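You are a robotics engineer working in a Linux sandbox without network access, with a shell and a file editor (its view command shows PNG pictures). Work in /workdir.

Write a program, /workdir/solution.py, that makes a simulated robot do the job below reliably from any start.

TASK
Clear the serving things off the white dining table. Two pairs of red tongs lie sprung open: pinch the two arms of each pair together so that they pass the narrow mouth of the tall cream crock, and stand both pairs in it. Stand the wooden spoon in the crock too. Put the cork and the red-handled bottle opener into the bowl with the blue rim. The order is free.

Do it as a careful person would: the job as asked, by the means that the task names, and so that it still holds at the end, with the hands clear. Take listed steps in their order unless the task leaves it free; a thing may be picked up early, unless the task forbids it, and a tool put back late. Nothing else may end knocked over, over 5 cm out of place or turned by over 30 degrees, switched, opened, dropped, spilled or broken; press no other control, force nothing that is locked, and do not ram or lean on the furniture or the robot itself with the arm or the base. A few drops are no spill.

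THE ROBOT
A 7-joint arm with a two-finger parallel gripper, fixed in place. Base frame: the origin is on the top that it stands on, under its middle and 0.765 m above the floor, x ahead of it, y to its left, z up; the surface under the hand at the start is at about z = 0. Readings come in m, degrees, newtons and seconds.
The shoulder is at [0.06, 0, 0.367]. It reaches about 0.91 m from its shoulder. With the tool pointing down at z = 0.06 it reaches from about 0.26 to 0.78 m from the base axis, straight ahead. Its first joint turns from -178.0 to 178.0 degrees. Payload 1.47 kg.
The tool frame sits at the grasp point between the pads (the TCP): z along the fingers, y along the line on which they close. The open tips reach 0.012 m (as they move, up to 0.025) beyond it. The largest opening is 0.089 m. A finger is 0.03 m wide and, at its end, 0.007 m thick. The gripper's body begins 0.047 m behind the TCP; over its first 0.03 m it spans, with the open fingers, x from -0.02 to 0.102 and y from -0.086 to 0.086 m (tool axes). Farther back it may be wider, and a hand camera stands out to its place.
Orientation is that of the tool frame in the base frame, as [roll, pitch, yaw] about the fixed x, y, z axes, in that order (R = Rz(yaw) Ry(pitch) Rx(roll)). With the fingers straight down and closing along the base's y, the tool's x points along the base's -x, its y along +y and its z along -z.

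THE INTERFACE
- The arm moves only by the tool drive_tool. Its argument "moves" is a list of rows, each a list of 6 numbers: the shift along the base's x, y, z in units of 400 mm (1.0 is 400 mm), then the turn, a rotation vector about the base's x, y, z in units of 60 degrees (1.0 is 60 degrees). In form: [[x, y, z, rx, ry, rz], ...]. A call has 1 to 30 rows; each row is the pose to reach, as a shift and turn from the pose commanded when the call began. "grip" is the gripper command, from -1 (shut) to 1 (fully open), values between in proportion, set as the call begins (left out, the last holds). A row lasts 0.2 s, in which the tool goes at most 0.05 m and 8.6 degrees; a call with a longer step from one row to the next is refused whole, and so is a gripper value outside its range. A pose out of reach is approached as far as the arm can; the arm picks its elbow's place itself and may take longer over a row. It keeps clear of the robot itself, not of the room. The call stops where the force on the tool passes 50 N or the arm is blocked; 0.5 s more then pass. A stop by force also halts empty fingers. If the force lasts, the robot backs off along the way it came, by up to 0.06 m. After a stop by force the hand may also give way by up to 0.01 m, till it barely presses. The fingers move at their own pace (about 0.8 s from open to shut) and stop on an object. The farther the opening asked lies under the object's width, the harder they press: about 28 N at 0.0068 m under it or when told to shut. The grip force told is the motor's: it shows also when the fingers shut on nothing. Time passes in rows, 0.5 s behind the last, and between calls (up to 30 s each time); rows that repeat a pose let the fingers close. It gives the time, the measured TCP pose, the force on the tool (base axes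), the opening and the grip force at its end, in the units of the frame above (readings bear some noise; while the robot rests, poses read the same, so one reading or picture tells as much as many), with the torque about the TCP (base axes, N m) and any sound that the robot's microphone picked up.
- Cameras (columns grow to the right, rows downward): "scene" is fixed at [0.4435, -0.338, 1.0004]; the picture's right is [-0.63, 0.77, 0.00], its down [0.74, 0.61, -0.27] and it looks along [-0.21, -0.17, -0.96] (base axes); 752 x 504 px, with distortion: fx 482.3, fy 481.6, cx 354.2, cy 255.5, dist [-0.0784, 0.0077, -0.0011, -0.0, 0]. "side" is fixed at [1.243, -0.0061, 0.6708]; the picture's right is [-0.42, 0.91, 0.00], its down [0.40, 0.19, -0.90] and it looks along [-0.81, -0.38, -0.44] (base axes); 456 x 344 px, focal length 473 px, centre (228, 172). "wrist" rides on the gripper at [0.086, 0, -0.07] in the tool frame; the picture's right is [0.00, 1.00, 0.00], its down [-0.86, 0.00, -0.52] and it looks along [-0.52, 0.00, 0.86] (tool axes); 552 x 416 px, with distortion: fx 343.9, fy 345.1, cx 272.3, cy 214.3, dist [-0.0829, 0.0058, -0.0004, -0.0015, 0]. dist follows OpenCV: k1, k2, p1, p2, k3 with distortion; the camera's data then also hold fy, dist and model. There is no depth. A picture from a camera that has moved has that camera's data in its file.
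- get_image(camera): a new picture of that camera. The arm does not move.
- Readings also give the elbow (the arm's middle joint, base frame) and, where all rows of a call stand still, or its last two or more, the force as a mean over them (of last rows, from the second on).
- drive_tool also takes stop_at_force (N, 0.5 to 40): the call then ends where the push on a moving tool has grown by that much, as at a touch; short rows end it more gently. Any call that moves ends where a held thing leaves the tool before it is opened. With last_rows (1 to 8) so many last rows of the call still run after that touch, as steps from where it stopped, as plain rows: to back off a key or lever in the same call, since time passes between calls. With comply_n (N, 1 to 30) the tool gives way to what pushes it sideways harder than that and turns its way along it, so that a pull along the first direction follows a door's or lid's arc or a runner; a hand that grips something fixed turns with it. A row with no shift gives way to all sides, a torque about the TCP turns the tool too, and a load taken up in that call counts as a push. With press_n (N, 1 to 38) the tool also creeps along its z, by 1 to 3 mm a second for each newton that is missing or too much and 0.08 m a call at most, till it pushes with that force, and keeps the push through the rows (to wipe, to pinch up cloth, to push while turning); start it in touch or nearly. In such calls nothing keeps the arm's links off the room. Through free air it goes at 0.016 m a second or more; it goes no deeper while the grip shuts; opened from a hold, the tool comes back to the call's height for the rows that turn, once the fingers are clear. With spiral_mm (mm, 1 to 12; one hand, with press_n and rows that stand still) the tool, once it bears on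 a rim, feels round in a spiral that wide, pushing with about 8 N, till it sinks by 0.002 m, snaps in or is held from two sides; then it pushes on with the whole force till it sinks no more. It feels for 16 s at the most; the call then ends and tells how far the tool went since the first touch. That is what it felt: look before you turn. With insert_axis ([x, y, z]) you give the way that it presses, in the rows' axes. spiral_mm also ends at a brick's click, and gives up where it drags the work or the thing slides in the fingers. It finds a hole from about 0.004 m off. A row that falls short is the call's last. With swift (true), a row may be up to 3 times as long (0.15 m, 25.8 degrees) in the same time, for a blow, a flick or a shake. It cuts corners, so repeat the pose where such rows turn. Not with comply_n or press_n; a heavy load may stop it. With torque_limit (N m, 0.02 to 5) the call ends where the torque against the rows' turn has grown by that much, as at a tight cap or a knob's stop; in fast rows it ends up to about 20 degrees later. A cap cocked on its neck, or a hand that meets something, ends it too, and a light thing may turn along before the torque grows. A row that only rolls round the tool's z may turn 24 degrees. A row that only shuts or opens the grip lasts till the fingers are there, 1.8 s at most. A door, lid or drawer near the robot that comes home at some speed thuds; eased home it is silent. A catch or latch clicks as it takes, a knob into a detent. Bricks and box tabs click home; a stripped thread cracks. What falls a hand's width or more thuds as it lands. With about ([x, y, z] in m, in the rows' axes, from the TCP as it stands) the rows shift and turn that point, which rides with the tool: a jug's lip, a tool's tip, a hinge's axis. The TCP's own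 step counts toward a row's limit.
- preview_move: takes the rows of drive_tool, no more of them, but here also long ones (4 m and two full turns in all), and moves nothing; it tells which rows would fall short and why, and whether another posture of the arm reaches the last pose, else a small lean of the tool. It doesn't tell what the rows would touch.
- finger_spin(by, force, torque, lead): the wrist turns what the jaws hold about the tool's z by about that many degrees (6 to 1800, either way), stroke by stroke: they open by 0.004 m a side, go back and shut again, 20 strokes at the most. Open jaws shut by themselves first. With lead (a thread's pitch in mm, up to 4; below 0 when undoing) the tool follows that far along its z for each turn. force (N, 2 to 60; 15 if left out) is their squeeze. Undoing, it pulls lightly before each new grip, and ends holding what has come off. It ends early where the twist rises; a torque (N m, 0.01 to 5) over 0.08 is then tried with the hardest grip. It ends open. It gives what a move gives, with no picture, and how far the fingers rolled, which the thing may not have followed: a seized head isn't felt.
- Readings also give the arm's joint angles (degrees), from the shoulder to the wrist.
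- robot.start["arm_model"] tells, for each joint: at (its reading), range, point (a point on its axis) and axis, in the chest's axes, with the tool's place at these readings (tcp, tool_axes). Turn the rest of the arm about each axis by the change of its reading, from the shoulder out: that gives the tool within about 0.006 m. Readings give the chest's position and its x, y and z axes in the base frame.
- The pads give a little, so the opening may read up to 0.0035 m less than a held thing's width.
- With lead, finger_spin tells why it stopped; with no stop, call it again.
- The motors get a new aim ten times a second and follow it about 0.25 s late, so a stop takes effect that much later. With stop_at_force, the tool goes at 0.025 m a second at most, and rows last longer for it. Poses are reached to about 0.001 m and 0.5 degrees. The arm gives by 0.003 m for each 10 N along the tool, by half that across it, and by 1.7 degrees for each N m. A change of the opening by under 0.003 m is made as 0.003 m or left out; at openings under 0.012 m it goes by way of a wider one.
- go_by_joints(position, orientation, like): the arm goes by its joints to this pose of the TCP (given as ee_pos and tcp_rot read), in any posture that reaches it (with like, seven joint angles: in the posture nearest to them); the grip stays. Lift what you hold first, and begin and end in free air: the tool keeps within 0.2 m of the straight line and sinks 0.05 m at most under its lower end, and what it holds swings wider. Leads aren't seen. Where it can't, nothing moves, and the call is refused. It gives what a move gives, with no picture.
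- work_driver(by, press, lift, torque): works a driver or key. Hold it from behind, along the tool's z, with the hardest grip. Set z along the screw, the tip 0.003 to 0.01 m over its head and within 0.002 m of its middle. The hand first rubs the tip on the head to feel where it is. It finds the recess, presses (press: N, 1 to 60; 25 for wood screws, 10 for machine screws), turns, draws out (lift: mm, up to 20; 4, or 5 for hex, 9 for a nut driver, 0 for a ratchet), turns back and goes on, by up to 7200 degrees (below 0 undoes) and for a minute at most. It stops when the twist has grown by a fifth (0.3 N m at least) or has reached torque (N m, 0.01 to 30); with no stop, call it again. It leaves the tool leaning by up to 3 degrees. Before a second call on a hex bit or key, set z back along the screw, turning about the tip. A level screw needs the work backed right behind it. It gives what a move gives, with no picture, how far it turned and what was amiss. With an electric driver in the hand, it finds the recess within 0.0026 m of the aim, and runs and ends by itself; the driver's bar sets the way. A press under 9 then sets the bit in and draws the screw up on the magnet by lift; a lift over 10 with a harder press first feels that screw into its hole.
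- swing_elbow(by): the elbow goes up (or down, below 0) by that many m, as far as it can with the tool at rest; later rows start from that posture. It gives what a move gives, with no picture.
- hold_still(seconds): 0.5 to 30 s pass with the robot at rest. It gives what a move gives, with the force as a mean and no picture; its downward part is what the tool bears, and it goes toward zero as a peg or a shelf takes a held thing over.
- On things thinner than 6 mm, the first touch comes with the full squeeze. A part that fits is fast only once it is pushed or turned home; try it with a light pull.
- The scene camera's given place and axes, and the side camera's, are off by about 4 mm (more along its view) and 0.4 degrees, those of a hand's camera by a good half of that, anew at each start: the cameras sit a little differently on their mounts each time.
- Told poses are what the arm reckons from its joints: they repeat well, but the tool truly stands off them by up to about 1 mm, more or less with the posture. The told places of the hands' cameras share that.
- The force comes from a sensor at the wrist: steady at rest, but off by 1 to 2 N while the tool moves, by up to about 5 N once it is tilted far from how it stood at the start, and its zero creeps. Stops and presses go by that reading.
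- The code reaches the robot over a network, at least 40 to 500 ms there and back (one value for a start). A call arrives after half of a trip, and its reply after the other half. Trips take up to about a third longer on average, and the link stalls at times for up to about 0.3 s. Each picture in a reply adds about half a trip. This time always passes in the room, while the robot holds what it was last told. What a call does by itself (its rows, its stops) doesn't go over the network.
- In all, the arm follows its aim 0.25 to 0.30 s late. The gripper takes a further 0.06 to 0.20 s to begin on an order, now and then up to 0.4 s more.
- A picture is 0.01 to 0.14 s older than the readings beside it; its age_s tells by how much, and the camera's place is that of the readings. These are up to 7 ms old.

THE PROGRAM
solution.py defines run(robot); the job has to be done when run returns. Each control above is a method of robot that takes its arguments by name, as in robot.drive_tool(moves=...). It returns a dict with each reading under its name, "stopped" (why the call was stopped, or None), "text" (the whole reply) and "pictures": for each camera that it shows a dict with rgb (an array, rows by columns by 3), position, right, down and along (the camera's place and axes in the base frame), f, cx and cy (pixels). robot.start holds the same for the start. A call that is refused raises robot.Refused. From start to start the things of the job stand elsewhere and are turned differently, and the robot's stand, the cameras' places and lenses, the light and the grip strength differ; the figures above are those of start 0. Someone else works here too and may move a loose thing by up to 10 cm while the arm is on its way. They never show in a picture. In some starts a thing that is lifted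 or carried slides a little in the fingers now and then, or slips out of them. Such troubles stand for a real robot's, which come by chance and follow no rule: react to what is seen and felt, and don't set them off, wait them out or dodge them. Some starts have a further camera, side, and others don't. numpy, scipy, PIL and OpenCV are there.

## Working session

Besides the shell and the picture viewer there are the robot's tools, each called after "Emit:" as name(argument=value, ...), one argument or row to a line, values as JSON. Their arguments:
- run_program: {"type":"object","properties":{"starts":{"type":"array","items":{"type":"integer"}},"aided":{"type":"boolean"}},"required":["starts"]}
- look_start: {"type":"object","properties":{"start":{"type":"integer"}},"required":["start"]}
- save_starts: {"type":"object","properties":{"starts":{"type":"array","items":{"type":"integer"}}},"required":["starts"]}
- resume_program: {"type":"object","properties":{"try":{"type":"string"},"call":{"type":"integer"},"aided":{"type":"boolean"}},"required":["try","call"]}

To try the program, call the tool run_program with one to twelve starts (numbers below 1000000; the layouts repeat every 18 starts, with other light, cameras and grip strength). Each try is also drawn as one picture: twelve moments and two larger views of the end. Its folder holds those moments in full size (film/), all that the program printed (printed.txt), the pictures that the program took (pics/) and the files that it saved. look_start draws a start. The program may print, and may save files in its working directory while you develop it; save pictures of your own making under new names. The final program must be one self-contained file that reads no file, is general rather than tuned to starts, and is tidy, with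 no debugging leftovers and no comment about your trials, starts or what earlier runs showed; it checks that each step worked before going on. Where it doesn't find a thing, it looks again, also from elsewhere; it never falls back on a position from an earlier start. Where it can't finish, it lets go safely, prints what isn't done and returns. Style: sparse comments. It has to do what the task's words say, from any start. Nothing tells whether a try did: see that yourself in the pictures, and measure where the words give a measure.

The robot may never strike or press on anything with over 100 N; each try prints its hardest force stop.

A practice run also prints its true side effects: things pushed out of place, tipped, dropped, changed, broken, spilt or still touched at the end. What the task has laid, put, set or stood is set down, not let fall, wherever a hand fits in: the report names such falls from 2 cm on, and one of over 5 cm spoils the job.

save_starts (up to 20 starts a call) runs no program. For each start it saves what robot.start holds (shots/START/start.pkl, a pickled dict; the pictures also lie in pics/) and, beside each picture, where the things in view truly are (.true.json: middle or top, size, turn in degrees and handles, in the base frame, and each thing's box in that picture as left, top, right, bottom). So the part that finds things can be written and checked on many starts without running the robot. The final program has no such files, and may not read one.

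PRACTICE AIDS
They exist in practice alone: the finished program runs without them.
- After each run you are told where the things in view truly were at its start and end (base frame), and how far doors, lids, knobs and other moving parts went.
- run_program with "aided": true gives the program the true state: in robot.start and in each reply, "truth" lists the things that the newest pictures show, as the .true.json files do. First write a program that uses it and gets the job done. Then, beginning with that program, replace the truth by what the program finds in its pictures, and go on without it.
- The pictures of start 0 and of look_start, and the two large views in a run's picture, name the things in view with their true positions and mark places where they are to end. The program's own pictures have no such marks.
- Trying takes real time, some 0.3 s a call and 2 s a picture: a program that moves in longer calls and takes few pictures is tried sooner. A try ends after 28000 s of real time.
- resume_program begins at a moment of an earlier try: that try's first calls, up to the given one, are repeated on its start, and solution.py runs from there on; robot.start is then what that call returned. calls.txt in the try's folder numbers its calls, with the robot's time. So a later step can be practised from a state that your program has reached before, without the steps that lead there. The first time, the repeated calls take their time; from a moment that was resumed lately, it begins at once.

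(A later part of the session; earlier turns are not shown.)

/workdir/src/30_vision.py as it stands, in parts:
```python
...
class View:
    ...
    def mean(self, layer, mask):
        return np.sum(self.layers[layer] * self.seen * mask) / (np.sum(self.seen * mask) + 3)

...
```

Emit:
run_program(
  starts=[334,335,336,337,338,339,340,341,342],
)

```text
start 334: the program ran to its end; ended at 360 s after 150 calls; force stops 0; side effects: none; picture: runs/036_start334/film.png
truly, at the start (base frame, m): wine cork middle [0.421, -0.413, 0.022], turned -103.0 degrees; breakfast bowl middle [0.148, -0.742, 0.033], turned 135.0 degrees; bottle opener middle [-0.007, -0.53, 0.012], turned 135.0 degrees; wooden spoon middle [0.148, -0.544, 0.008], turned -135.0 degrees; crock top [0.404, -0.598, 0.005], turned -46.0 degrees; tongs middle [0.375, -0.311, 0.013], turned -135.0 degrees; tongs middle [0.247, -0.268, 0.015], turned -135.0 degrees; utensil crock middle [0.404, -0.598, 0.101], turned -46.0 degrees; tied bouquet middle [-0.042, -0.297, 0.214], turned 135.0 degrees; glass vase middle [-0.042, -0.297, 0.118], turned 135.0 degrees
truly, at the end (base frame, m): wine cork middle [0.133, -0.722, 0.029], turned 63.0 degrees; breakfast bowl middle [0.147, -0.74, 0.033], turned 135.0 degrees; bottle opener middle [0.128, -0.757, 0.05], turned -136.0 degrees; wooden spoon middle [0.422, -0.617, 0.153], turned 135.0 degrees; crock top [0.404, -0.598, 0.005], turned -46.0 degrees; tongs middle [0.39, -0.608, 0.14], turned 102.0 degrees; tongs middle [0.388, -0.586, 0.14], turned -25.0 degrees; tied bouquet middle [-0.042, -0.297, 0.214], turned 135.0 degrees; glass vase middle [-0.042, -0.297, 0.118], turned 135.0 degrees
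truly, parts that move: remote channel button slides from 0 (shut) to 2 (open) mm: -0 at the start, -0 to -0 on the way, -0 at the end; remote power button slides from 0 (shut) to 2 (open) mm: -0 at the start, -0 to -0 on the way, -0 at the end
All done.

start 335: the program ran to its end; ended at 350 s after 155 calls; force stops 0; side effects: none; picture: runs/036_start335/film.png
truly, at the start (base frame, m): wine cork middle [0.211, -0.446, 0.022], turned 55.0 degrees; breakfast bowl middle [0.184, -0.778, 0.033], turned 135.0 degrees; bottle opener middle [0.028, -0.566, 0.012], turned 135.0 degrees; wooden spoon middle [0.184, -0.58, 0.008], turned -135.0 degrees; crock top [0.479, -0.605, 0.005], turned -83.0 degrees; tongs middle [0.41, -0.346, 0.013], turned -135.0 degrees; tongs middle [0.283, -0.304, 0.015], turned -135.0 degrees; tied bouquet middle [-0.007, -0.332, 0.214], turned 135.0 degrees; glass vase middle [-0.007, -0.332, 0.118], turned 135.0 degrees
truly, at the end (base frame, m): wine cork middle [0.163, -0.764, 0.029], turned 144.0 degrees; breakfast bowl middle [0.182, -0.776, 0.033], turned 135.0 degrees; bottle opener middle [0.17, -0.798, 0.05], turned -119.0 degrees; wooden spoon middle [0.488, -0.626, 0.15], turned 51.0 degrees; crock top [0.481, -0.606, 0.005], turned -82.0 degrees; tongs middle [0.459, -0.595, 0.141], turned 14.0 degrees; tongs middle [0.472, -0.618, 0.14], turned 122.0 degrees
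truly, parts that move: remote channel button slides from 0 (shut) to 2 (open) mm: -0 at the start, -0 to -0 on the way, -0 at the end; remote power button slides from 0 (shut) to 2 (open) mm: -0 at the start, -0 to -0 on the way, -0 at the end
All done.

start 336: the program ran to its end; ended at 398 s after 179 calls; force stops 0; side effects: wine cork was let fall 2 cm into its place; picture: runs/036_start336/film.png
truly, at the start (base frame, m): wine cork middle [0.409, -0.564, 0.022], turned -79.0 degrees; breakfast bowl middle [0.184, -0.778, 0.033], turned 135.0 degrees; bottle opener middle [0.028, -0.566, 0.012], turned 135.0 degrees; wooden spoon middle [0.184, -0.58, 0.008], turned -135.0 degrees; crock top [0.354, -0.636, 0.005], turned 135.0 degrees; tongs middle [0.41, -0.346, 0.013], turned -135.0 degrees; tongs middle [0.283, -0.304, 0.015], turned -135.0 degrees; tied bouquet middle [-0.007, -0.332, 0.214], turned 135.0 degrees; utensil crock middle [0.354, -0.636, 0.101], turned 135.0 degrees; glass vase middle [-0.007, -0.332, 0.118], turned 135.0 degrees; remote channel button middle [0.594, -0.507, 0.022], slid to -0.0 (shut 0.0, open 0.002); television remote middle [0.587, -0.488, 0.009], turned -160.0 degrees
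truly, at the end (base frame, m): wine cork middle [0.168, -0.771, 0.018], turned 162.0 degrees; breakfast bowl middle [0.182, -0.778, 0.033], turned 135.0 degrees; bottle opener middle [0.179, -0.803, 0.05], turned -111.0 degrees; wooden spoon middle [0.35, -0.658, 0.15], turned 136.0 degrees; tongs middle [0.35, -0.622, 0.142], turned -171.0 degrees; tongs middle [0.341, -0.653, 0.14], turned 111.0 degrees; tied bouquet middle [-0.007, -0.332, 0.214], turned 135.0 degrees
truly, parts that move: remote channel button slides from 0 (shut) to 2 (open) mm: -0 at the start, -0 to -0 on the way, -0 at the end; remote power button slides from 0 (shut) to 2 (open) mm: -0 at the start, -0 to -0 on the way, -0 at the end
All done.

start 337: the program ran to its end; ended at 344 s after 147 calls; force stops 0; side effects: none; picture: runs/036_start337/film.png
truly, at the start (base frame, m): wine cork middle [0.399, -0.542, 0.022], turned 76.0 degrees; breakfast bowl middle [0.184, -0.778, 0.033], turned 135.0 degrees; bottle opener middle [0.028, -0.566, 0.012], turned 135.0 degrees; wooden spoon middle [0.184, -0.58, 0.008], turned -135.0 degrees; crock top [0.437, -0.648, 0.005], turned -53.0 degrees; tongs middle [0.41, -0.346, 0.013], turned -135.0 degrees; tongs middle [0.283, -0.304, 0.015], turned -135.0 degrees; tied bouquet middle [-0.007, -0.332, 0.214], turned 135.0 degrees; glass vase middle [-0.007, -0.332, 0.118], turned 135.0 degrees
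truly, at the end (base frame, m): wine cork middle [0.167, -0.753, 0.032], turned 71.0 degrees; breakfast bowl middle [0.181, -0.773, 0.033], turned 136.0 degrees; bottle opener middle [0.169, -0.794, 0.05], turned -120.0 degrees; wooden spoon middle [0.451, -0.663, 0.15], turned -177.0 degrees; tongs middle [0.421, -0.653, 0.141], turned 73.0 degrees; tongs middle [0.418, -0.631, 0.141], turned 3.0 degrees
truly, parts that move: remote power button slides from 0 (shut) to 2 (open) mm: -0 at the start, -0 to -0 on the way, -0 at the end; remote channel button slides from 0 (shut) to 2 (open) mm: -0 at the start, -0 to -0 on the way, -0 at the end
All done.

start 338: the program ran to its end; ended at 1517 s after 626 calls; force stops 0; side effects: none; picture: runs/036_start338/film.png
truly, at the start (base frame, m): wine cork middle [0.31, -0.482, 0.022], turned -130.0 degrees; breakfast bowl middle [0.148, -0.742, 0.033], turned 135.0 degrees; bottle opener middle [-0.007, -0.53, 0.012], turned 135.0 degrees; wooden spoon middle [0.148, -0.544, 0.008], turned -135.0 degrees; crock top [0.435, -0.545, 0.005], turned 10.0 degrees; tongs middle [0.375, -0.311, 0.013], turned -135.0 degrees; tongs middle [0.247, -0.268, 0.015], turned -135.0 degrees; utensil crock middle [0.435, -0.545, 0.101], turned 10.0 degrees; television remote middle [0.552, -0.453, 0.009], turned -160.0 degrees; remote channel button middle [0.558, -0.471, 0.022], slid to -0.0 (shut 0.0, open 0.002); remote power button middle [0.572, -0.509, 0.022], slid to -0.0 (shut 0.0, open 0.002)
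truly, at the end (base frame, m): wine cork middle [-0.028, -0.547, 0.022], turned -90.0 degrees; breakfast bowl middle [0.157, -0.746, 0.033], turned 129.0 degrees; bottle opener middle [0.166, -0.77, 0.046], turned -74.0 degrees; wooden spoon middle [0.148, -0.543, 0.008], turned -134.0 degrees; tongs middle [0.431, -0.565, 0.14], turned 99.0 degrees; tongs middle [0.432, -0.539, 0.147], turned -73.0 degrees; utensil crock middle [0.445, -0.556, 0.101], turned 17.0 degrees; tied bouquet middle [-0.042, -0.297, 0.214], turned 135.0 degrees; remote channel button middle [0.558, -0.471, 0.022], slid to -0.0 (shut 0.0, open 0.002); television remote middle [0.552, -0.453, 0.009], turned -160.0 degrees; remote power button middle [0.572, -0.509, 0.022], slid to -0.0 (shut 0.0, open 0.002); glass vase middle [-0.042, -0.297, 0.118], turned 135.0 degrees
truly, parts that move: remote channel button slides from 0 (shut) to 2 (open) mm: -0 at the start, -0 to -0 on the way, -0 at the end; remote power button slides from 0 (shut) to 2 (open) mm: -0 at the start, -0 to -0 on the way, -0 at the end
bottle opener: it slipped out of the fingers
bottle opener: the bowl is not where it was
cork: the bowl is not where it was
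cork: it is not where it was seen
cork: it was not found
wooden spoon: it is not where it was seen
wooden spoon: it was not found
wooden spoon: it is not where it was seen
cork: it is not where it was seen
cork: the arm was stopped (stopped in row 19: the force on the tool changed by as much as was asked; the commanded pose now lies on the row's line, as far along as the tool got)
cork: it is not where it was seen
cork: it is not where it was seen
wooden spoon: it was not found
wooden spoon: it is not where it was seen
wooden spoon: it was not found
tongs: it is not where it was seen
tongs: it was not found
tongs: it has turned too far in the fingers
tongs: it has turned too far in the fingers
tongs: it has turned too far in the fingers
tongs: it has turned too far in the fingers
tongs: it has turned too far in the fingers
cork: it was not found
Not done: cork, wooden spoon

start 339: the program ran to its end; ended at 308 s after 315 calls; force stops 0; side effects: none; picture: runs/036_start339/film.png
truly, at the start (base frame, m): wine cork middle [0.489, -0.571, 0.022], turned -121.0 degrees; breakfast bowl middle [0.148, -0.742, 0.033], turned 135.0 degrees; bottle opener middle [-0.007, -0.53, 0.012], turned 135.0 degrees; wooden spoon middle [0.148, -0.544, 0.008], turned -135.0 degrees; tongs middle [0.375, -0.311, 0.013], turned -135.0 degrees; tongs middle [0.198, -0.309, 0.015], turned 47.0 degrees; tied bouquet middle [-0.042, -0.297, 0.214], turned 135.0 degrees; glass vase middle [-0.042, -0.297, 0.118], turned 135.0 degrees; utensil crock middle [0.339, -0.535, 0.101], turned 109.0 degrees
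truly, at the end (base frame, m): wine cork middle [0.122, -0.73, 0.033], turned -153.0 degrees; breakfast bowl middle [0.143, -0.739, 0.033], turned 135.0 degrees; bottle opener middle [0.131, -0.759, 0.05], turned -122.0 degrees; wooden spoon middle [0.148, -0.544, 0.008], turned -135.0 degrees; tongs middle [0.375, -0.311, 0.013], turned -135.0 degrees; tongs middle [0.198, -0.309, 0.015], turned 47.0 degrees
truly, parts that move: remote channel button slides from 0 (shut) to 2 (open) mm: -0 at the start, -0 to -0 on the way, -0 at the end; remote power button slides from 0 (shut) to 2 (open) mm: -0 at the start, -0 to -0 on the way, -0 at the end
wooden spoon: the arm was stopped (it fell short)
looking round: the arm was stopped (it fell short)
looking round: the arm was stopped (it fell short)
looking round: the arm was stopped (it fell short)
looking round: the arm was stopped (it fell short)
looking round: the arm was stopped (it fell short)
looking round: the arm was stopped (it fell short)
looking round: the arm was stopped (it fell short)
looking round: the arm was stopped (it fell short)
looking round: the arm was stopped (it fell short)
looking round: the arm was stopped (it fell short)
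looking round: the arm was stopped (it fell short)
looking round: the arm was stopped (it fell short)
looking round: the arm was stopped (it fell short)
looking round: the arm was stopped (it fell short)
looking round: the arm was stopped (it fell short)
looking round: the arm was stopped (it fell short)
looking round: the arm was stopped (it fell short)
looking round: the arm was stopped (it fell short)
looking round: the arm was stopped (it fell short)
looking round: the arm was stopped (it fell short)
looking round: the arm was stopped (it fell short)
looking round: the arm was stopped (it fell short)
looking round: the arm was stopped (it fell short)
looking round: the arm was stopped (it fell short)
looking round: the arm was stopped (it fell short)
looking round: the arm was stopped (it fell short)
looking round: the arm was stopped (it fell short)
looking round: the arm was stopped (it fell short)
looking round: the arm was stopped (it fell short)
looking round: the arm was stopped (it fell short)
looking round: the arm was stopped (it fell short)
looking round: the arm was stopped (it fell short)
looking round: the arm was stopped (it fell short)
looking round: the arm was stopped (it fell short)
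looking round: the arm was stopped (it fell short)
looking round: the arm was stopped (it fell short)
looking round: the arm was stopped (it fell short)
Not done: wooden spoon, tongs

start 340: the program ran to its end; ended at 500 s after 204 calls; force stops 0; side effects: none; picture: runs/036_start340/film.png
truly, at the start (base frame, m): wine cork middle [0.412, -0.477, 0.022], turned 91.0 degrees; breakfast bowl middle [0.184, -0.778, 0.033], turned 135.0 degrees; bottle opener middle [0.028, -0.566, 0.012], turned 135.0 degrees; wooden spoon middle [0.184, -0.58, 0.008], turned -135.0 degrees; crock top [0.46, -0.6, 0.005], turned -32.0 degrees; tongs middle [0.41, -0.346, 0.013], turned -135.0 degrees; tongs middle [0.283, -0.304, 0.015], turned -135.0 degrees; utensil crock middle [0.46, -0.6, 0.101], turned -32.0 degrees; tied bouquet middle [-0.007, -0.332, 0.214], turned 135.0 degrees; television remote middle [0.587, -0.488, 0.009], turned -160.0 degrees; remote channel button middle [0.594, -0.507, 0.022], slid to -0.0 (shut 0.0, open 0.002)
truly, at the end (base frame, m): wine cork middle [0.157, -0.765, 0.034], turned 17.0 degrees; breakfast bowl middle [0.179, -0.775, 0.033], turned 135.0 degrees; bottle opener middle [0.171, -0.798, 0.05], turned -104.0 degrees; wooden spoon middle [0.479, -0.614, 0.153], turned 167.0 degrees; tongs middle [0.463, -0.577, 0.14], turned -129.0 degrees; tongs middle [0.447, -0.609, 0.14], turned 111.0 degrees; tied bouquet middle [-0.007, -0.332, 0.214], turned 135.0 degrees
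truly, parts that move: remote channel button slides from 0 (shut) to 2 (open) mm: -0 at the start, -0 to -0 on the way, -0 at the end; remote power button slides from 0 (shut) to 2 (open) mm: -0 at the start, -0 to -0 on the way, -0 at the end
bottle opener: it slipped out of the fingers
wooden spoon: it slipped out of the fingers
tongs: it slipped out of the fingers
All done.

start 341: the program ran to its end; ended at 319 s after 143 calls; force stops 0; side effects: none; picture: runs/036_start341/film.png
truly, at the start (base frame, m): wine cork middle [0.405, -0.538, 0.022], turned 145.0 degrees; breakfast bowl middle [0.184, -0.778, 0.033], turned 135.0 degrees; bottle opener middle [0.028, -0.566, 0.012], turned 135.0 degrees; wooden spoon middle [0.184, -0.58, 0.008], turned -135.0 degrees; crock top [0.515, -0.655, 0.005], turned -87.0 degrees; tongs middle [0.41, -0.346, 0.013], turned -135.0 degrees; tongs middle [0.283, -0.304, 0.015], turned -135.0 degrees; tied bouquet middle [-0.007, -0.332, 0.214], turned 135.0 degrees; glass vase middle [-0.007, -0.332, 0.118], turned 135.0 degrees
truly, at the end (base frame, m): wine cork middle [0.163, -0.766, 0.029], turned 88.0 degrees; breakfast bowl middle [0.182, -0.776, 0.033], turned 136.0 degrees; bottle opener middle [0.172, -0.799, 0.05], turned -116.0 degrees; wooden spoon middle [0.534, -0.669, 0.149], turned -149.0 degrees; tongs middle [0.503, -0.647, 0.142], turned -127.0 degrees; tongs middle [0.498, -0.666, 0.14], turned 110.0 degrees
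truly, parts that move: remote power button slides from 0 (shut) to 2 (open) mm: -0 at the start, -0 to -0 on the way, -0 at the end; remote channel button slides from 0 (shut) to 2 (open) mm: -0 at the start, -0 to -0 on the way, -0 at the end
All done.

start 342: the program ran to its end; ended at 373 s after 170 calls; force stops 0; side effects: none; picture: runs/036_start342/film.png
truly, at the start (base frame, m): wine cork middle [0.552, -0.615, 0.022], turned 37.0 degrees; breakfast bowl middle [0.219, -0.813, 0.033], turned 135.0 degrees; bottle opener middle [0.064, -0.601, 0.012], turned 135.0 degrees; wooden spoon middle [0.219, -0.615, 0.008], turned -135.0 degrees; crock top [0.466, -0.667, 0.005], turned -153.0 degrees; tongs middle [0.446, -0.381, 0.013], turned -135.0 degrees; tongs middle [0.276, -0.388, 0.015], turned -131.0 degrees; tied bouquet middle [0.028, -0.368, 0.214], turned 135.0 degrees; glass vase middle [0.028, -0.368, 0.118], turned 135.0 degrees
truly, at the end (base frame, m): wine cork middle [0.199, -0.8, 0.029], turned 16.0 degrees; breakfast bowl middle [0.216, -0.81, 0.033], turned 135.0 degrees; bottle opener middle [0.206, -0.833, 0.05], turned -118.0 degrees; wooden spoon middle [0.459, -0.695, 0.15], turned -11.0 degrees; tongs middle [0.462, -0.678, 0.143], turned 126.0 degrees; tongs middle [0.459, -0.656, 0.142], turned -99.0 degrees
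truly, parts that move: remote channel button slides from 0 (shut) to 2 (open) mm: -0 at the start, -0 to -0 on the way, -0 at the end; remote power button slides from 0 (shut) to 2 (open) mm: -0 at the start, -0 to -0 on the way, -0 at the end
wooden spoon: it slipped out of the fingers
All done.
```

```bash
cd /workdir && cat > /tmp/ends.py <<'E'
import cv2,glob,sys,numpy as np
ims=[]
for d in sorted(glob.glob(f'/workdir/runs/{sys.argv[1]}_start*')):
    im=cv2.imread(sorted(glob.glob(d+'/film/*.png'))[-1]); h,w=im.shape[:2]
    im=cv2.resize(im[int(h*.2):,int(w*.08):int(w*.88)],(400,270),interpolation=cv2.INTER_AREA)
    cv2.putText(im,d[-3:],(5,20),0,.7,(0,255,255),2); ims.append(im)
ims+=[ims[0]*0]*(-len(ims)%4)
cv2.imwrite(f'/workdir/v/ends{sys.argv[1]}.jpg',np.vstack([np.hstack(ims[i:i+4]) for i in range(0,len(ims),4)]))
E
python3 /tmp/ends.py 035
```

```text
(no output)
```

View /workdir/v/ends035.jpg

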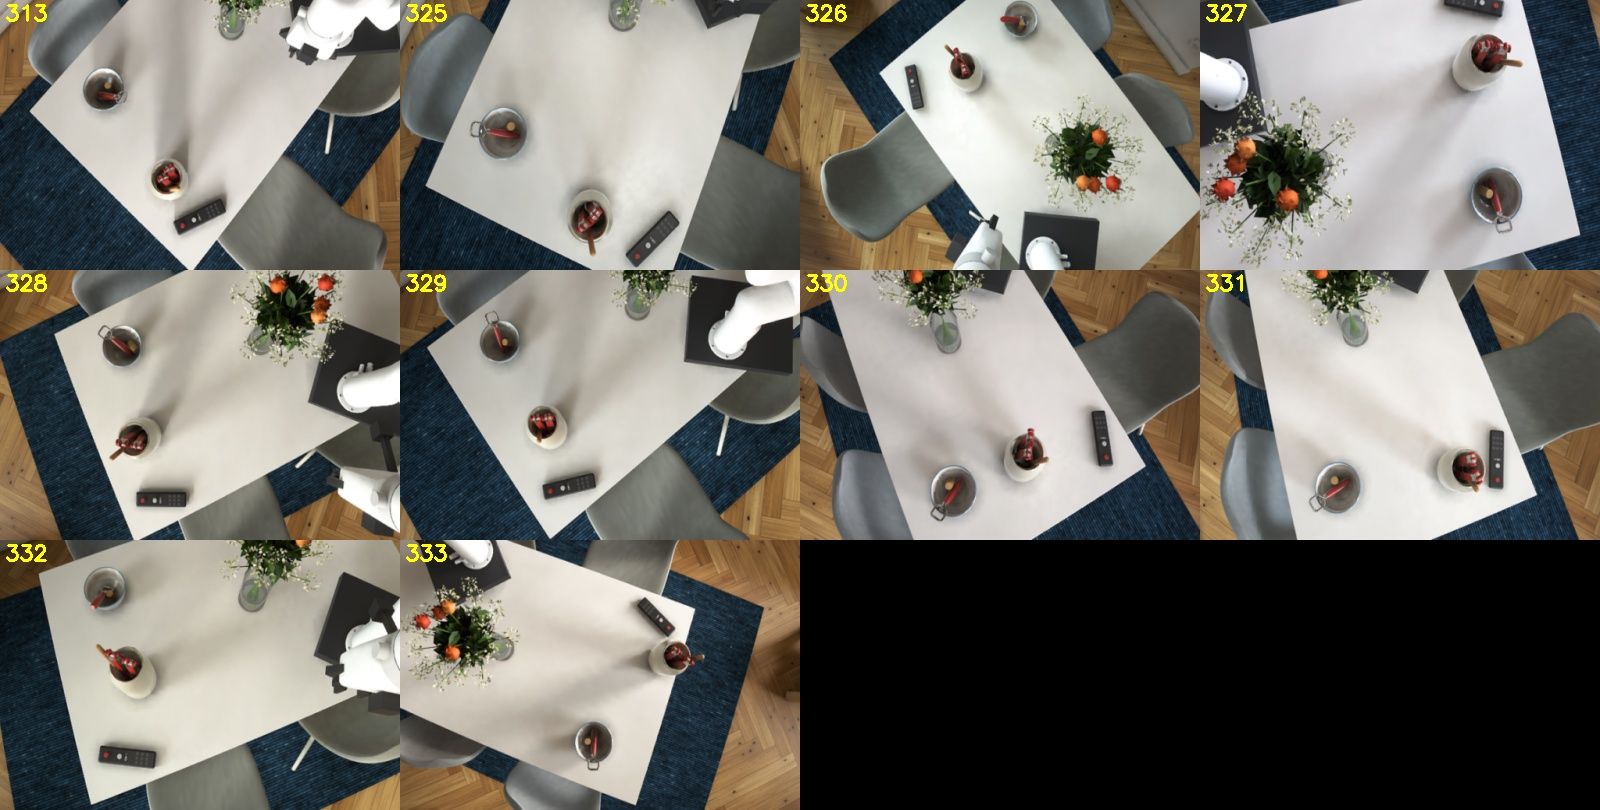

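View /workdir/runs/036_start338/film.png

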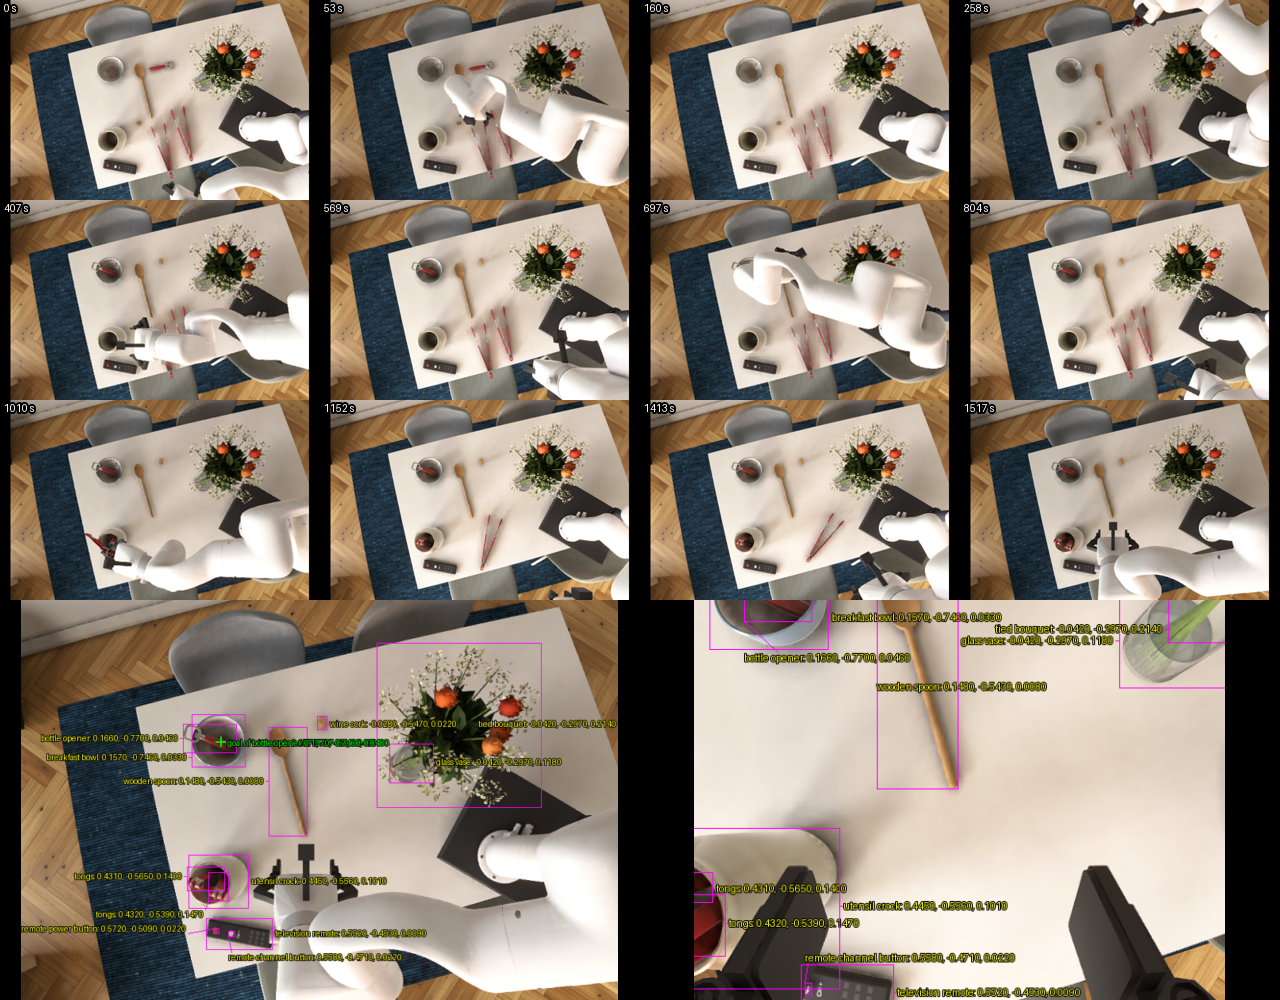

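```bash
cd /workdir; ls runs/036_start338/pics | grep png | head -60 | tr '\n' ' '; echo; ls runs/036_start339/pics | grep png | tr '\n' ' '; echo; sed -n 60,110p runs/036_start339/calls.txt | tr '\n' ';'; cat src/20_motion.py | sed -n '/^class Driver/,$p'
```

```text
000_scene.png 000_side.png 000_wrist.png 002_scene.png 004_scene.png 008_wrist.png 012_wrist.png 015_scene.png 025_wrist.png 029_wrist.png 041_scene.png 050_wrist.png 053_wrist.png 060_wrist.png 061_scene.png 101_scene.png 105_wrist.png 107_wrist.png 119_wrist.png 120_scene.png 124_wrist.png 127_wrist.png 134_scene.png 141_wrist.png 143_wrist.png 150_wrist.png 151_scene.png 167_scene.png 174_wrist.png 179_scene.png 182_wrist.png 185_wrist.png 190_wrist.png 194_wrist.png 197_wrist.png 201_wrist.png 206_wrist.png 211_wrist.png 213_scene.png 218_wrist.png 222_scene.png 227_wrist.png 231_wrist.png 236_wrist.png 242_wrist.png 246_wrist.png 250_wrist.png 254_wrist.png 258_scene.png 263_wrist.png 267_scene.png 273_wrist.png 278_scene.png 284_wrist.png 292_scene.png 298_wrist.png 303_scene.png 306_wrist.png 310_wrist.png 316_scene.png 
000_scene.png 000_side.png 000_wrist.png 002_scene.png 007_scene.png 015_wrist.png 019_wrist.png 024_scene.png 035_wrist.png 037_wrist.png 045_wrist.png 050_wrist.png 054_wrist.png 061_scene.png 067_wrist.png 069_wrist.png 076_wrist.png 081_wrist.png 084_wrist.png 090_scene.png 
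60 145.2 s drive_tool;61 148.0 s drive_tool;62 148.2 s get_image;63 150.0 s drive_tool;64 152.8 s drive_tool;65 153.0 s get_image;66 155.2 s go_by_joints;67 156.6 s go_by_joints;68 158.1 s go_by_joints;69 159.5 s go_by_joints;70 159.7 s get_image;71 165.3 s drive_tool;72 167.5 s go_by_joints;73 169.0 s go_by_joints;74 170.4 s go_by_joints;75 172.6 s go_by_joints;76 174.8 s go_by_joints;77 176.2 s go_by_joints;78 178.4 s go_by_joints;79 180.2 s drive_tool;80 182.5 s drive_tool;81 184.4 s drive_tool;82 186.9 s drive_tool;83 188.1 s drive_tool;84 190.1 s drive_tool;85 191.3 s drive_tool;86 193.5 s drive_tool;87 194.7 s drive_tool;88 196.7 s drive_tool;89 198.0 s drive_tool;90 199.9 s drive_tool;91 201.2 s drive_tool;92 203.3 s drive_tool;93 204.5 s drive_tool;94 206.5 s drive_tool;95 207.7 s drive_tool;96 209.7 s drive_tool;97 210.9 s drive_tool;98 213.0 s drive_tool;99 214.2 s drive_tool;100 216.2 s drive_tool;101 217.4 s drive_tool;102 219.5 s drive_tool;103 220.7 s drive_tool;104 222.7 s drive_tool;105 223.9 s drive_tool;106 226.0 s drive_tool;107 227.2 s drive_tool;108 229.3 s drive_tool;109 230.5 s drive_tool;110 232.6 s drive_tool;class Driver:
    def __init__(self, robot, arm):
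        self.robot, self.arm = robot, arm
        self.reading = robot.start

    @property
    def tool(self):
        turn = Rotation.from_euler("xyz", self.reading["tcp_rot"], degrees=True)
        return pose(self.reading["ee_pos"], turn.as_rotvec())

    @property
    def joints(self):
        return rad(self.reading["joint angles"])

    @property
    def opening(self):
        return self.reading["grip_width"]

    @property
    def force(self):
        return np.array(self.reading["force"])

    def rest(self, seconds=0.5):
        self.reading = self.robot.hold_still(seconds=seconds)

    def grip(self, opening):
        order = float(np.clip(2 * opening / OPEN - 1, -1, 1))
        self.reading = self.robot.drive_tool(moves=[[0] * 6] * 3, grip=order)

    def through(self, poses, speed=0.12, guard=None):
        """Straight moves through these poses; tells why the robot stopped early, or None."""
        rows, last = [], self.tool
        for T in poses:
            steps = max(norm(T[:3, 3] - last[:3, 3]) / (0.2 * speed),
                        norm(turn_between(last, T)) / min(rad(7), 0.9 * speed))
            rows += [blend(last, T, t) for t in np.linspace(0, 1, int(steps) + 2)[1:]]
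            last = T
        rows.append(last)
        options = {"stop_at_force": guard} if guard else {}
        for part in np.array_split(rows, -(-len(rows) // 30)):
            here = self.tool
            moves = np.c_[(part[:, :3, 3] - here[:3, 3]) / 0.4, turn_between(here, part) / rad(60)]
            self.reading = self.robot.drive_tool(moves=moves.tolist(), **options)
            if self.reading["stopped"]:
                return self.reading["stopped"]
            if norm((self.tool - part[-1])[:3, 3]) > 0.015 or norm(turn_between(self.tool, part[-1])) > rad(5):
                return "it fell short"
        return None

    def swing(self, a, b, splits=2):
        """A joint move, in halves if the robot refuses it; tells why the robot stopped early, or None."""
        T = self.arm.tool_at(b)
        angles = Rotation.from_matrix(T[:3, :3]).as_euler("xyz", degrees=True)
        try:
            self.reading = self.robot.go_by_joints(position=T[:3, 3].tolist(), orientation=angles.tolist(),
                                                   like=np.degrees(b).tolist())
        except self.robot.Refused:
            if not splits:
                return self.through([T])
            return self.swing(a, (a + b) / 2, splits - 1) or self.swing((a + b) / 2, b, splits - 1)
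        return self.reading["stopped"]
```

```bash
cd /workdir && python3 - <<'E'
import cv2,numpy as np
ims=[]
for n in ['008_wrist','012_wrist','025_wrist','029_wrist','041_scene','050_wrist','060_wrist','061_scene','119_wrist','124_wrist','141_wrist','150_wrist','174_wrist','218_wrist','227_wrist','263_wrist']:
    im=cv2.resize(cv2.imread(f'runs/036_start338/pics/{n}.png'),(360,270),interpolation=cv2.INTER_AREA)
    cv2.putText(im,n,(5,20),0,.6,(0,255,255),2)
    ims.append(im)
cv2.imwrite('v/c338.jpg',np.vstack([np.hstack(ims[i:i+4]) for i in range(0,16,4)]))
E
```

```text
(no output)
```

View /workdir/v/c338.jpg

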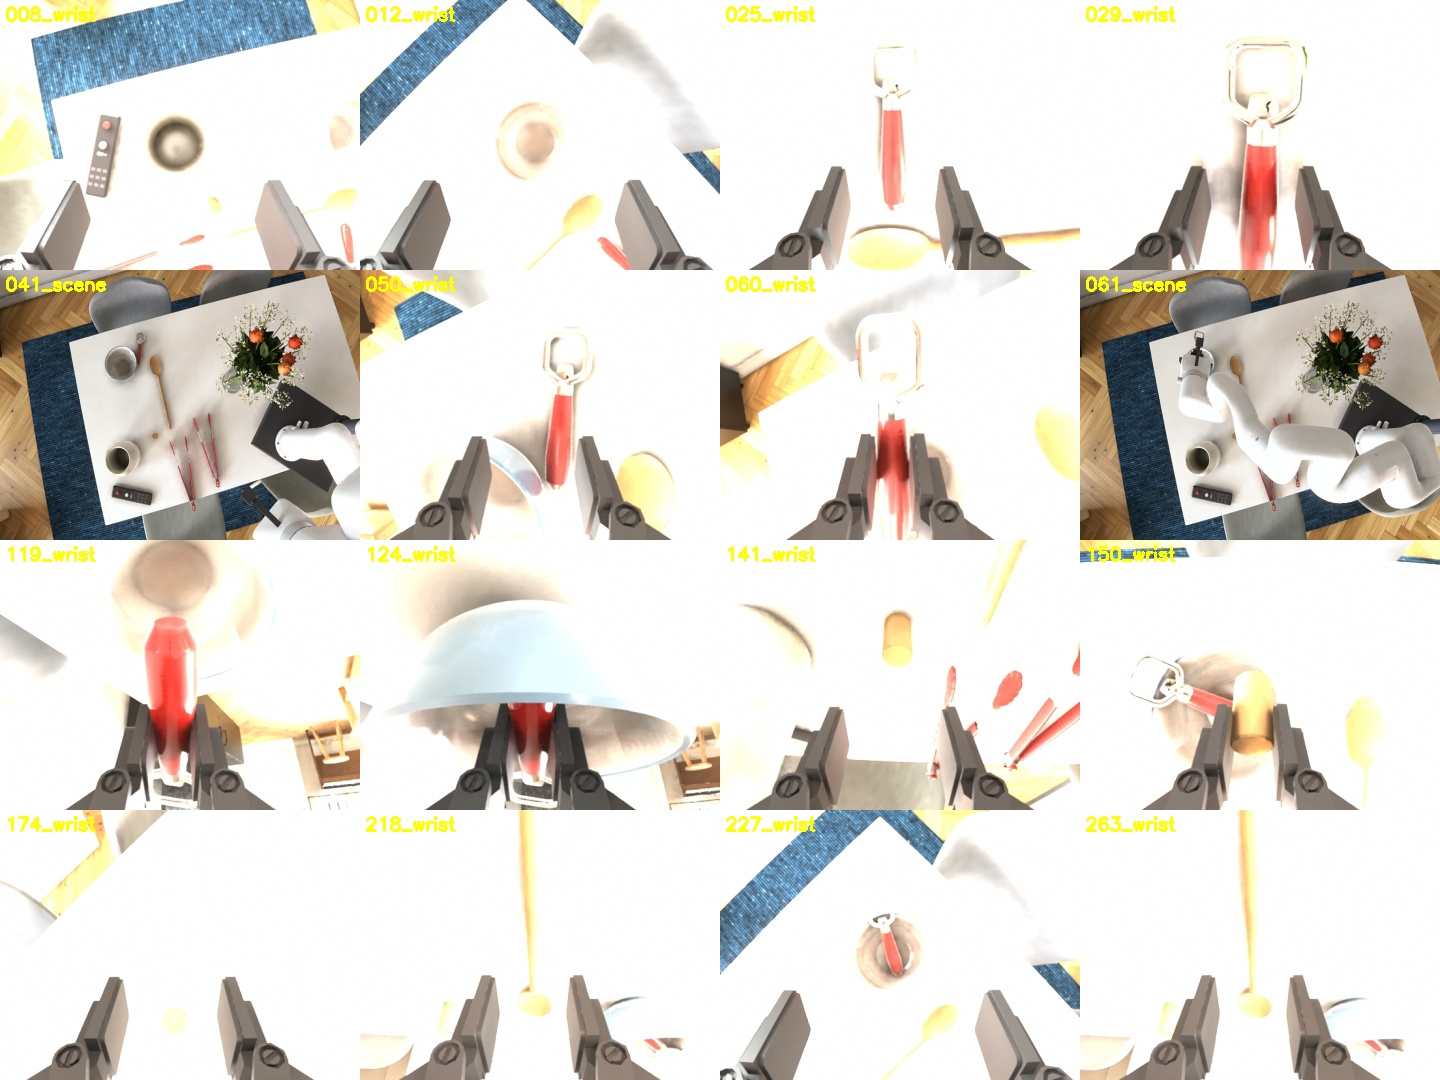

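View /workdir/runs/036_start339/film.png

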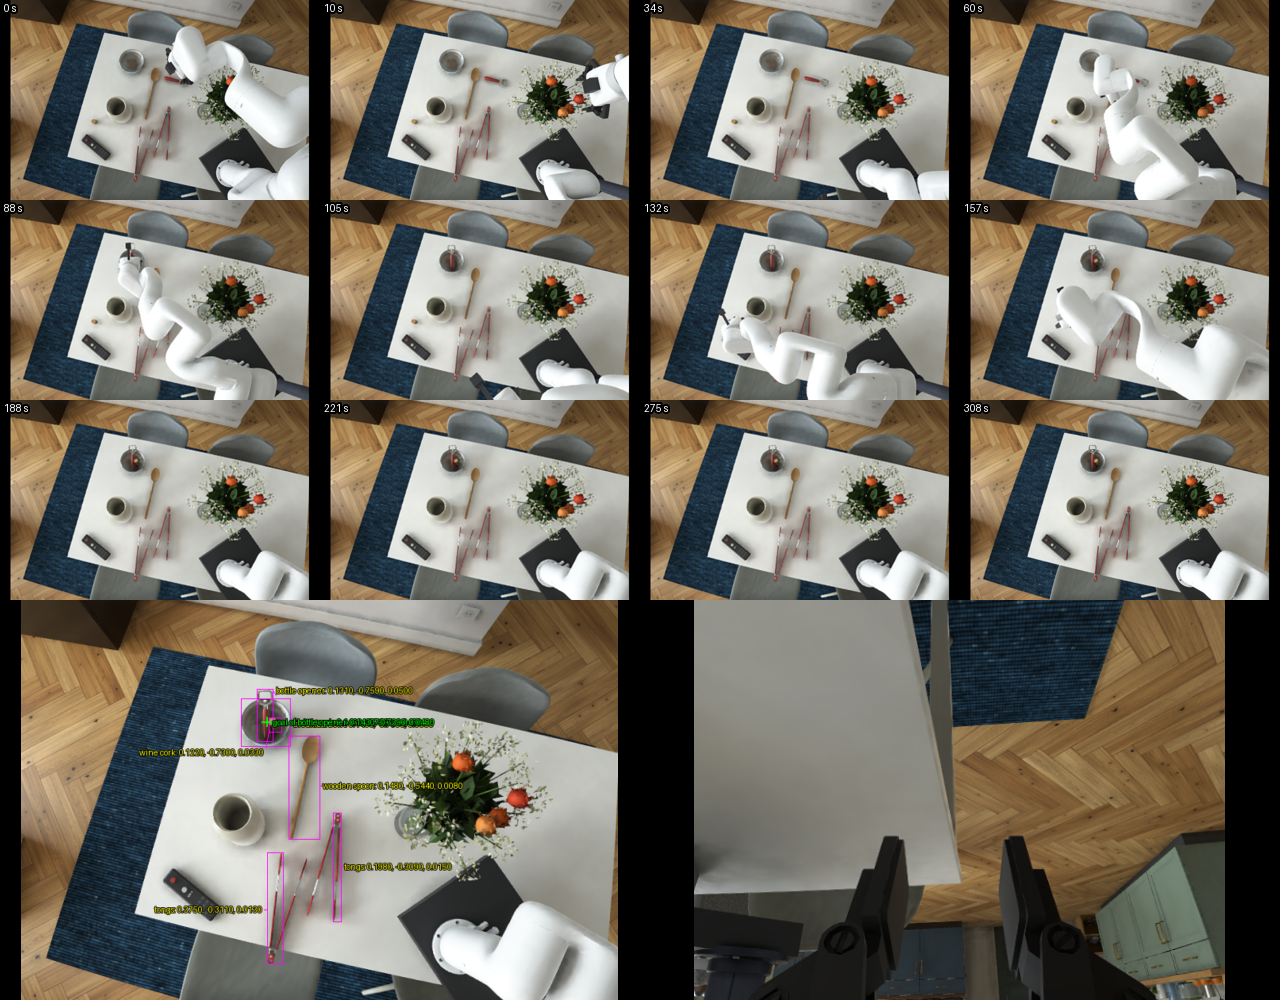

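```bash
cd /workdir && cat > /tmp/expo.py <<'E'
import cv2,glob,numpy as np,os
seen={}
for d in sorted(glob.glob('/workdir/runs/*_start*')):
    s=int(d.split('start')[-1])
    fs=sorted(glob.glob(d+'/pics/*_wrist.png'))
    if len(fs)<8: continue
    seen[s]=d
rows=[]
for s,d in seen.items():
    fs=sorted(glob.glob(d+'/pics/*_wrist.png'))
    def st(f):
        im=cv2.imread(f); return (im.min(2)>=250).mean(), np.percentile(im[...,1],75), im.mean()
    a=np.array([st(f) for f in fs[1:12]]); z=st(fs[0])
    sc=sorted(glob.glob(d+'/pics/*_scene.png')); b=st(sc[min(2,len(sc)-1)])
    # finger brightness
    fb=np.median([np.median(cv2.imread(f)[385:410,:,1][cv2.imread(f)[385:410,:,1]<np.percentile(cv2.imread(f)[385:410,:,1],15)+1]) for f in fs[1:6]])
    rows.append((a[:,0].mean(),s,d[-12:],a[:,0].max(),np.median(a[:,1]),z[1],z[2],b[0],b[1],fb))
rows.sort(reverse=True)
print(len(rows))
for r in rows[:22]+rows[-3:]: print('%.2f %4d %s maxclip %.2f p75 %3d | first p75 %3d mean %3d | scene clip %.2f p75 %3d finger %d'%r)
print('p75 wrist',np.percentile([r[4] for r in rows],[0,5,25,50,75,95]))
print('p75 scene',np.percentile([r[8] for r in rows],[0,5,25,50,75,95,100]), max(r[7] for r in rows))
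E
python3 /tmp/expo.py; cat > solution.py <<'E'
def run(robot):
    s = robot.start
    for k in ("ee_pos", "tcp_rot", "joint angles", "elbow", "force", "stopped", "text"):
        print(k, s.get(k))
    print([(j["range"]) for j in s["arm_model"]["joints"]] if "arm_model" in s and "joints" in s["arm_model"] else s.get("arm_model"))
E
```

```text
131
0.69  338 036_start338 maxclip 0.87 p75 255 | first p75 255 mean 216 | scene clip 0.04 p75 208 finger 92
0.17  330 035_start330 maxclip 0.47 p75 243 | first p75 222 mean 162 | scene clip 0.00 p75 182 finger 36
0.11   17 /014_start17 maxclip 0.38 p75 245 | first p75 254 mean 196 | scene clip 0.00 p75 190 finger 39
0.11  324 034_start324 maxclip 0.32 p75 245 | first p75 234 mean 167 | scene clip 0.00 p75 195 finger 34
0.10  256 031_start256 maxclip 0.21 p75 239 | first p75 215 mean 140 | scene clip 0.05 p75 203 finger 37
0.10  129 029_start129 maxclip 0.26 p75 239 | first p75 229 mean 159 | scene clip 0.00 p75 187 finger 43
0.09   27 /017_start27 maxclip 0.47 p75 230 | first p75 235 mean 175 | scene clip 0.00 p75 189 finger 43
0.08  200 025_start200 maxclip 0.42 p75 236 | first p75 214 mean 134 | scene clip 0.00 p75 198 finger 32
0.07  236 030_start236 maxclip 0.22 p75 209 | first p75 222 mean 170 | scene clip 0.00 p75 183 finger 42
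0.07    7 s/017_start7 maxclip 0.33 p75 240 | first p75 228 mean 156 | scene clip 0.07 p75 204 finger 40
0.07  201 026_start201 maxclip 0.27 p75 238 | first p75 210 mean 158 | scene clip 0.03 p75 213 finger 33
0.07  279 032_start279 maxclip 0.20 p75 216 | first p75 178 mean 132 | scene clip 0.01 p75 188 finger 31
0.07  269 031_start269 maxclip 0.16 p75 239 | first p75 220 mean 164 | scene clip 0.01 p75 198 finger 27
0.06  131 029_start131 maxclip 0.25 p75 223 | first p75 225 mean 156 | scene clip 0.03 p75 203 finger 33
0.06  253 031_start253 maxclip 0.24 p75 228 | first p75 173 mean 125 | scene clip 0.01 p75 192 finger 35
0.05  308 033_start308 maxclip 0.30 p75 228 | first p75 117 mean 105 | scene clip 0.00 p75 188 finger 32
0.05  318 034_start318 maxclip 0.29 p75 221 | first p75 210 mean 160 | scene clip 0.00 p75 184 finger 31
0.05   45 /024_start45 maxclip 0.35 p75 230 | first p75 136 mean 106 | scene clip 0.00 p75 187 finger 37
0.04  310 033_start310 maxclip 0.11 p75 234 | first p75 213 mean 129 | scene clip 0.00 p75 205 finger 39
0.04  134 029_start134 maxclip 0.14 p75 242 | first p75 247 mean 158 | scene clip 0.00 p75 197 finger 36
0.04  217 026_start217 maxclip 0.20 p75 227 | first p75 138 mean 112 | scene clip 0.01 p75 190 finger 34
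0.03  221 026_start221 maxclip 0.26 p75 216 | first p75 185 mean 127 | scene clip 0.00 p75 186 finger 37
0.00  257 031_start257 maxclip 0.00 p75 182 | first p75 195 mean 136 | scene clip 0.00 p75 199 finger 28
0.00  143 029_start143 maxclip 0.00 p75 157 | first p75 161 mean 125 | scene clip 0.01 p75 182 finger 22
0.00   56 /022_start56 maxclip 0.00 p75 178 | first p75 144 mean 103 | scene clip 0.00 p75 179 finger 20
p75 wrist [157.  177.5 194.  205.  216.  239. ]
p75 scene [148. 166. 182. 192. 203. 224. 253.] 0.230169284025667
```

Emit:
resume_program(
  try="036_start339",
  call=80,
)

```text
start 339: the program ran to its end; ended at 182 s after 0 calls; force stops 0; side effects: none; picture: runs/037_start339/film.png
truly, at the start (base frame, m): wine cork middle [0.489, -0.571, 0.022], turned -121.0 degrees; breakfast bowl middle [0.148, -0.742, 0.033], turned 135.0 degrees; bottle opener middle [-0.007, -0.53, 0.012], turned 135.0 degrees; wooden spoon middle [0.148, -0.544, 0.008], turned -135.0 degrees; tongs middle [0.375, -0.311, 0.013], turned -135.0 degrees; tongs middle [0.198, -0.309, 0.015], turned 47.0 degrees; tied bouquet middle [-0.042, -0.297, 0.214], turned 135.0 degrees; glass vase middle [-0.042, -0.297, 0.118], turned 135.0 degrees; utensil crock middle [0.339, -0.535, 0.101], turned 109.0 degrees
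truly, at the end (base frame, m): wine cork middle [0.122, -0.73, 0.033], turned -153.0 degrees; breakfast bowl middle [0.143, -0.739, 0.033], turned 135.0 degrees; bottle opener middle [0.131, -0.759, 0.05], turned -122.0 degrees; wooden spoon middle [0.148, -0.544, 0.008], turned -135.0 degrees; tongs middle [0.375, -0.311, 0.013], turned -135.0 degrees; tongs middle [0.198, -0.309, 0.015], turned 47.0 degrees
truly, parts that move: remote channel button slides from 0 (shut) to 2 (open) mm: -0 at the start, -0 to -0 on the way, -0 at the end; remote power button slides from 0 (shut) to 2 (open) mm: -0 at the start, -0 to -0 on the way, -0 at the end
ee_pos [-0.3605, 0.2984, 0.1326]
tcp_rot [175.6, 27.9, -161.0]
joint angles [106.8, 60.6, 65.1, 95.9, -69.1, 92.4, -8.9]
elbow [-0.062, 0.2409, 0.4919]
force [-0.5, 0.0, 0.8]
stopped None
text time: 181.8
ee_pos: [-0.3605, 0.2984, 0.1326]
tcp_rot: [175.6, 27.9, -161.0]
force: [-0.5, 0.0, 0.8]
ft_torque: [-0.03, -0.02, -0.02]
grip_width: 0.0374
finger_force: 0.1
joint angles: [106.8, 60.6, 65.1, 95.9, -69.1, 92.4, -8.9]
elbow: [-0.062, 0.2409, 0.4919]
joints allow a turn about the tool's z of: [10.0, -160.0]
chest position: [0.0, -0.0, 0.3668]
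chest axes: [[1.0, 0.0, 0.0], [0.0, 1.0, 0.0], [0.0, 0.0, 1.0]]
{'at': [-87.8, 9.35, -3.75, 113.69, 0.76, 57.01, 88.1], 'range': [[-175.0, 175.0], [-116.0, 118.0], [-175.0, 175.0], [-3.0, 181.0], [-175.0, 175.0], [-95.0, 178.0], [-175.0, 175.0]], 'point': [[0.06, 0.0, 0.0], [0.06, 0.0, 0.0], [0.0618, -0.0476, 0.2891], [0.0604, -0.0994, 0.2806], [0.0504, -0.4286, 0.159], [0.0504, -0.4286, 0.159], [0.0479, -0.5045, 0.0619]], 'axis': [[0.0, 0.0, 1.0], [0.9993, 0.0383, 0.0], [0.0062, -0.1624, 0.9867], [0.9996, -0.0262, -0.0106], [-0.0278, -0.838, -0.5449], [0.9994, -0.0335, 0.0005], [0.0005, 0.0005, -1.0]], 'slides': [False, False, False, False, False, False, False], 'tcp': [0.048, -0.5045, -0.0879], 'tool_axes': [[-1.0, 0.0003, -0.0005], [0.0003, 1.0, 0.0005], [0.0005, 0.0005, -1.0]]}
```

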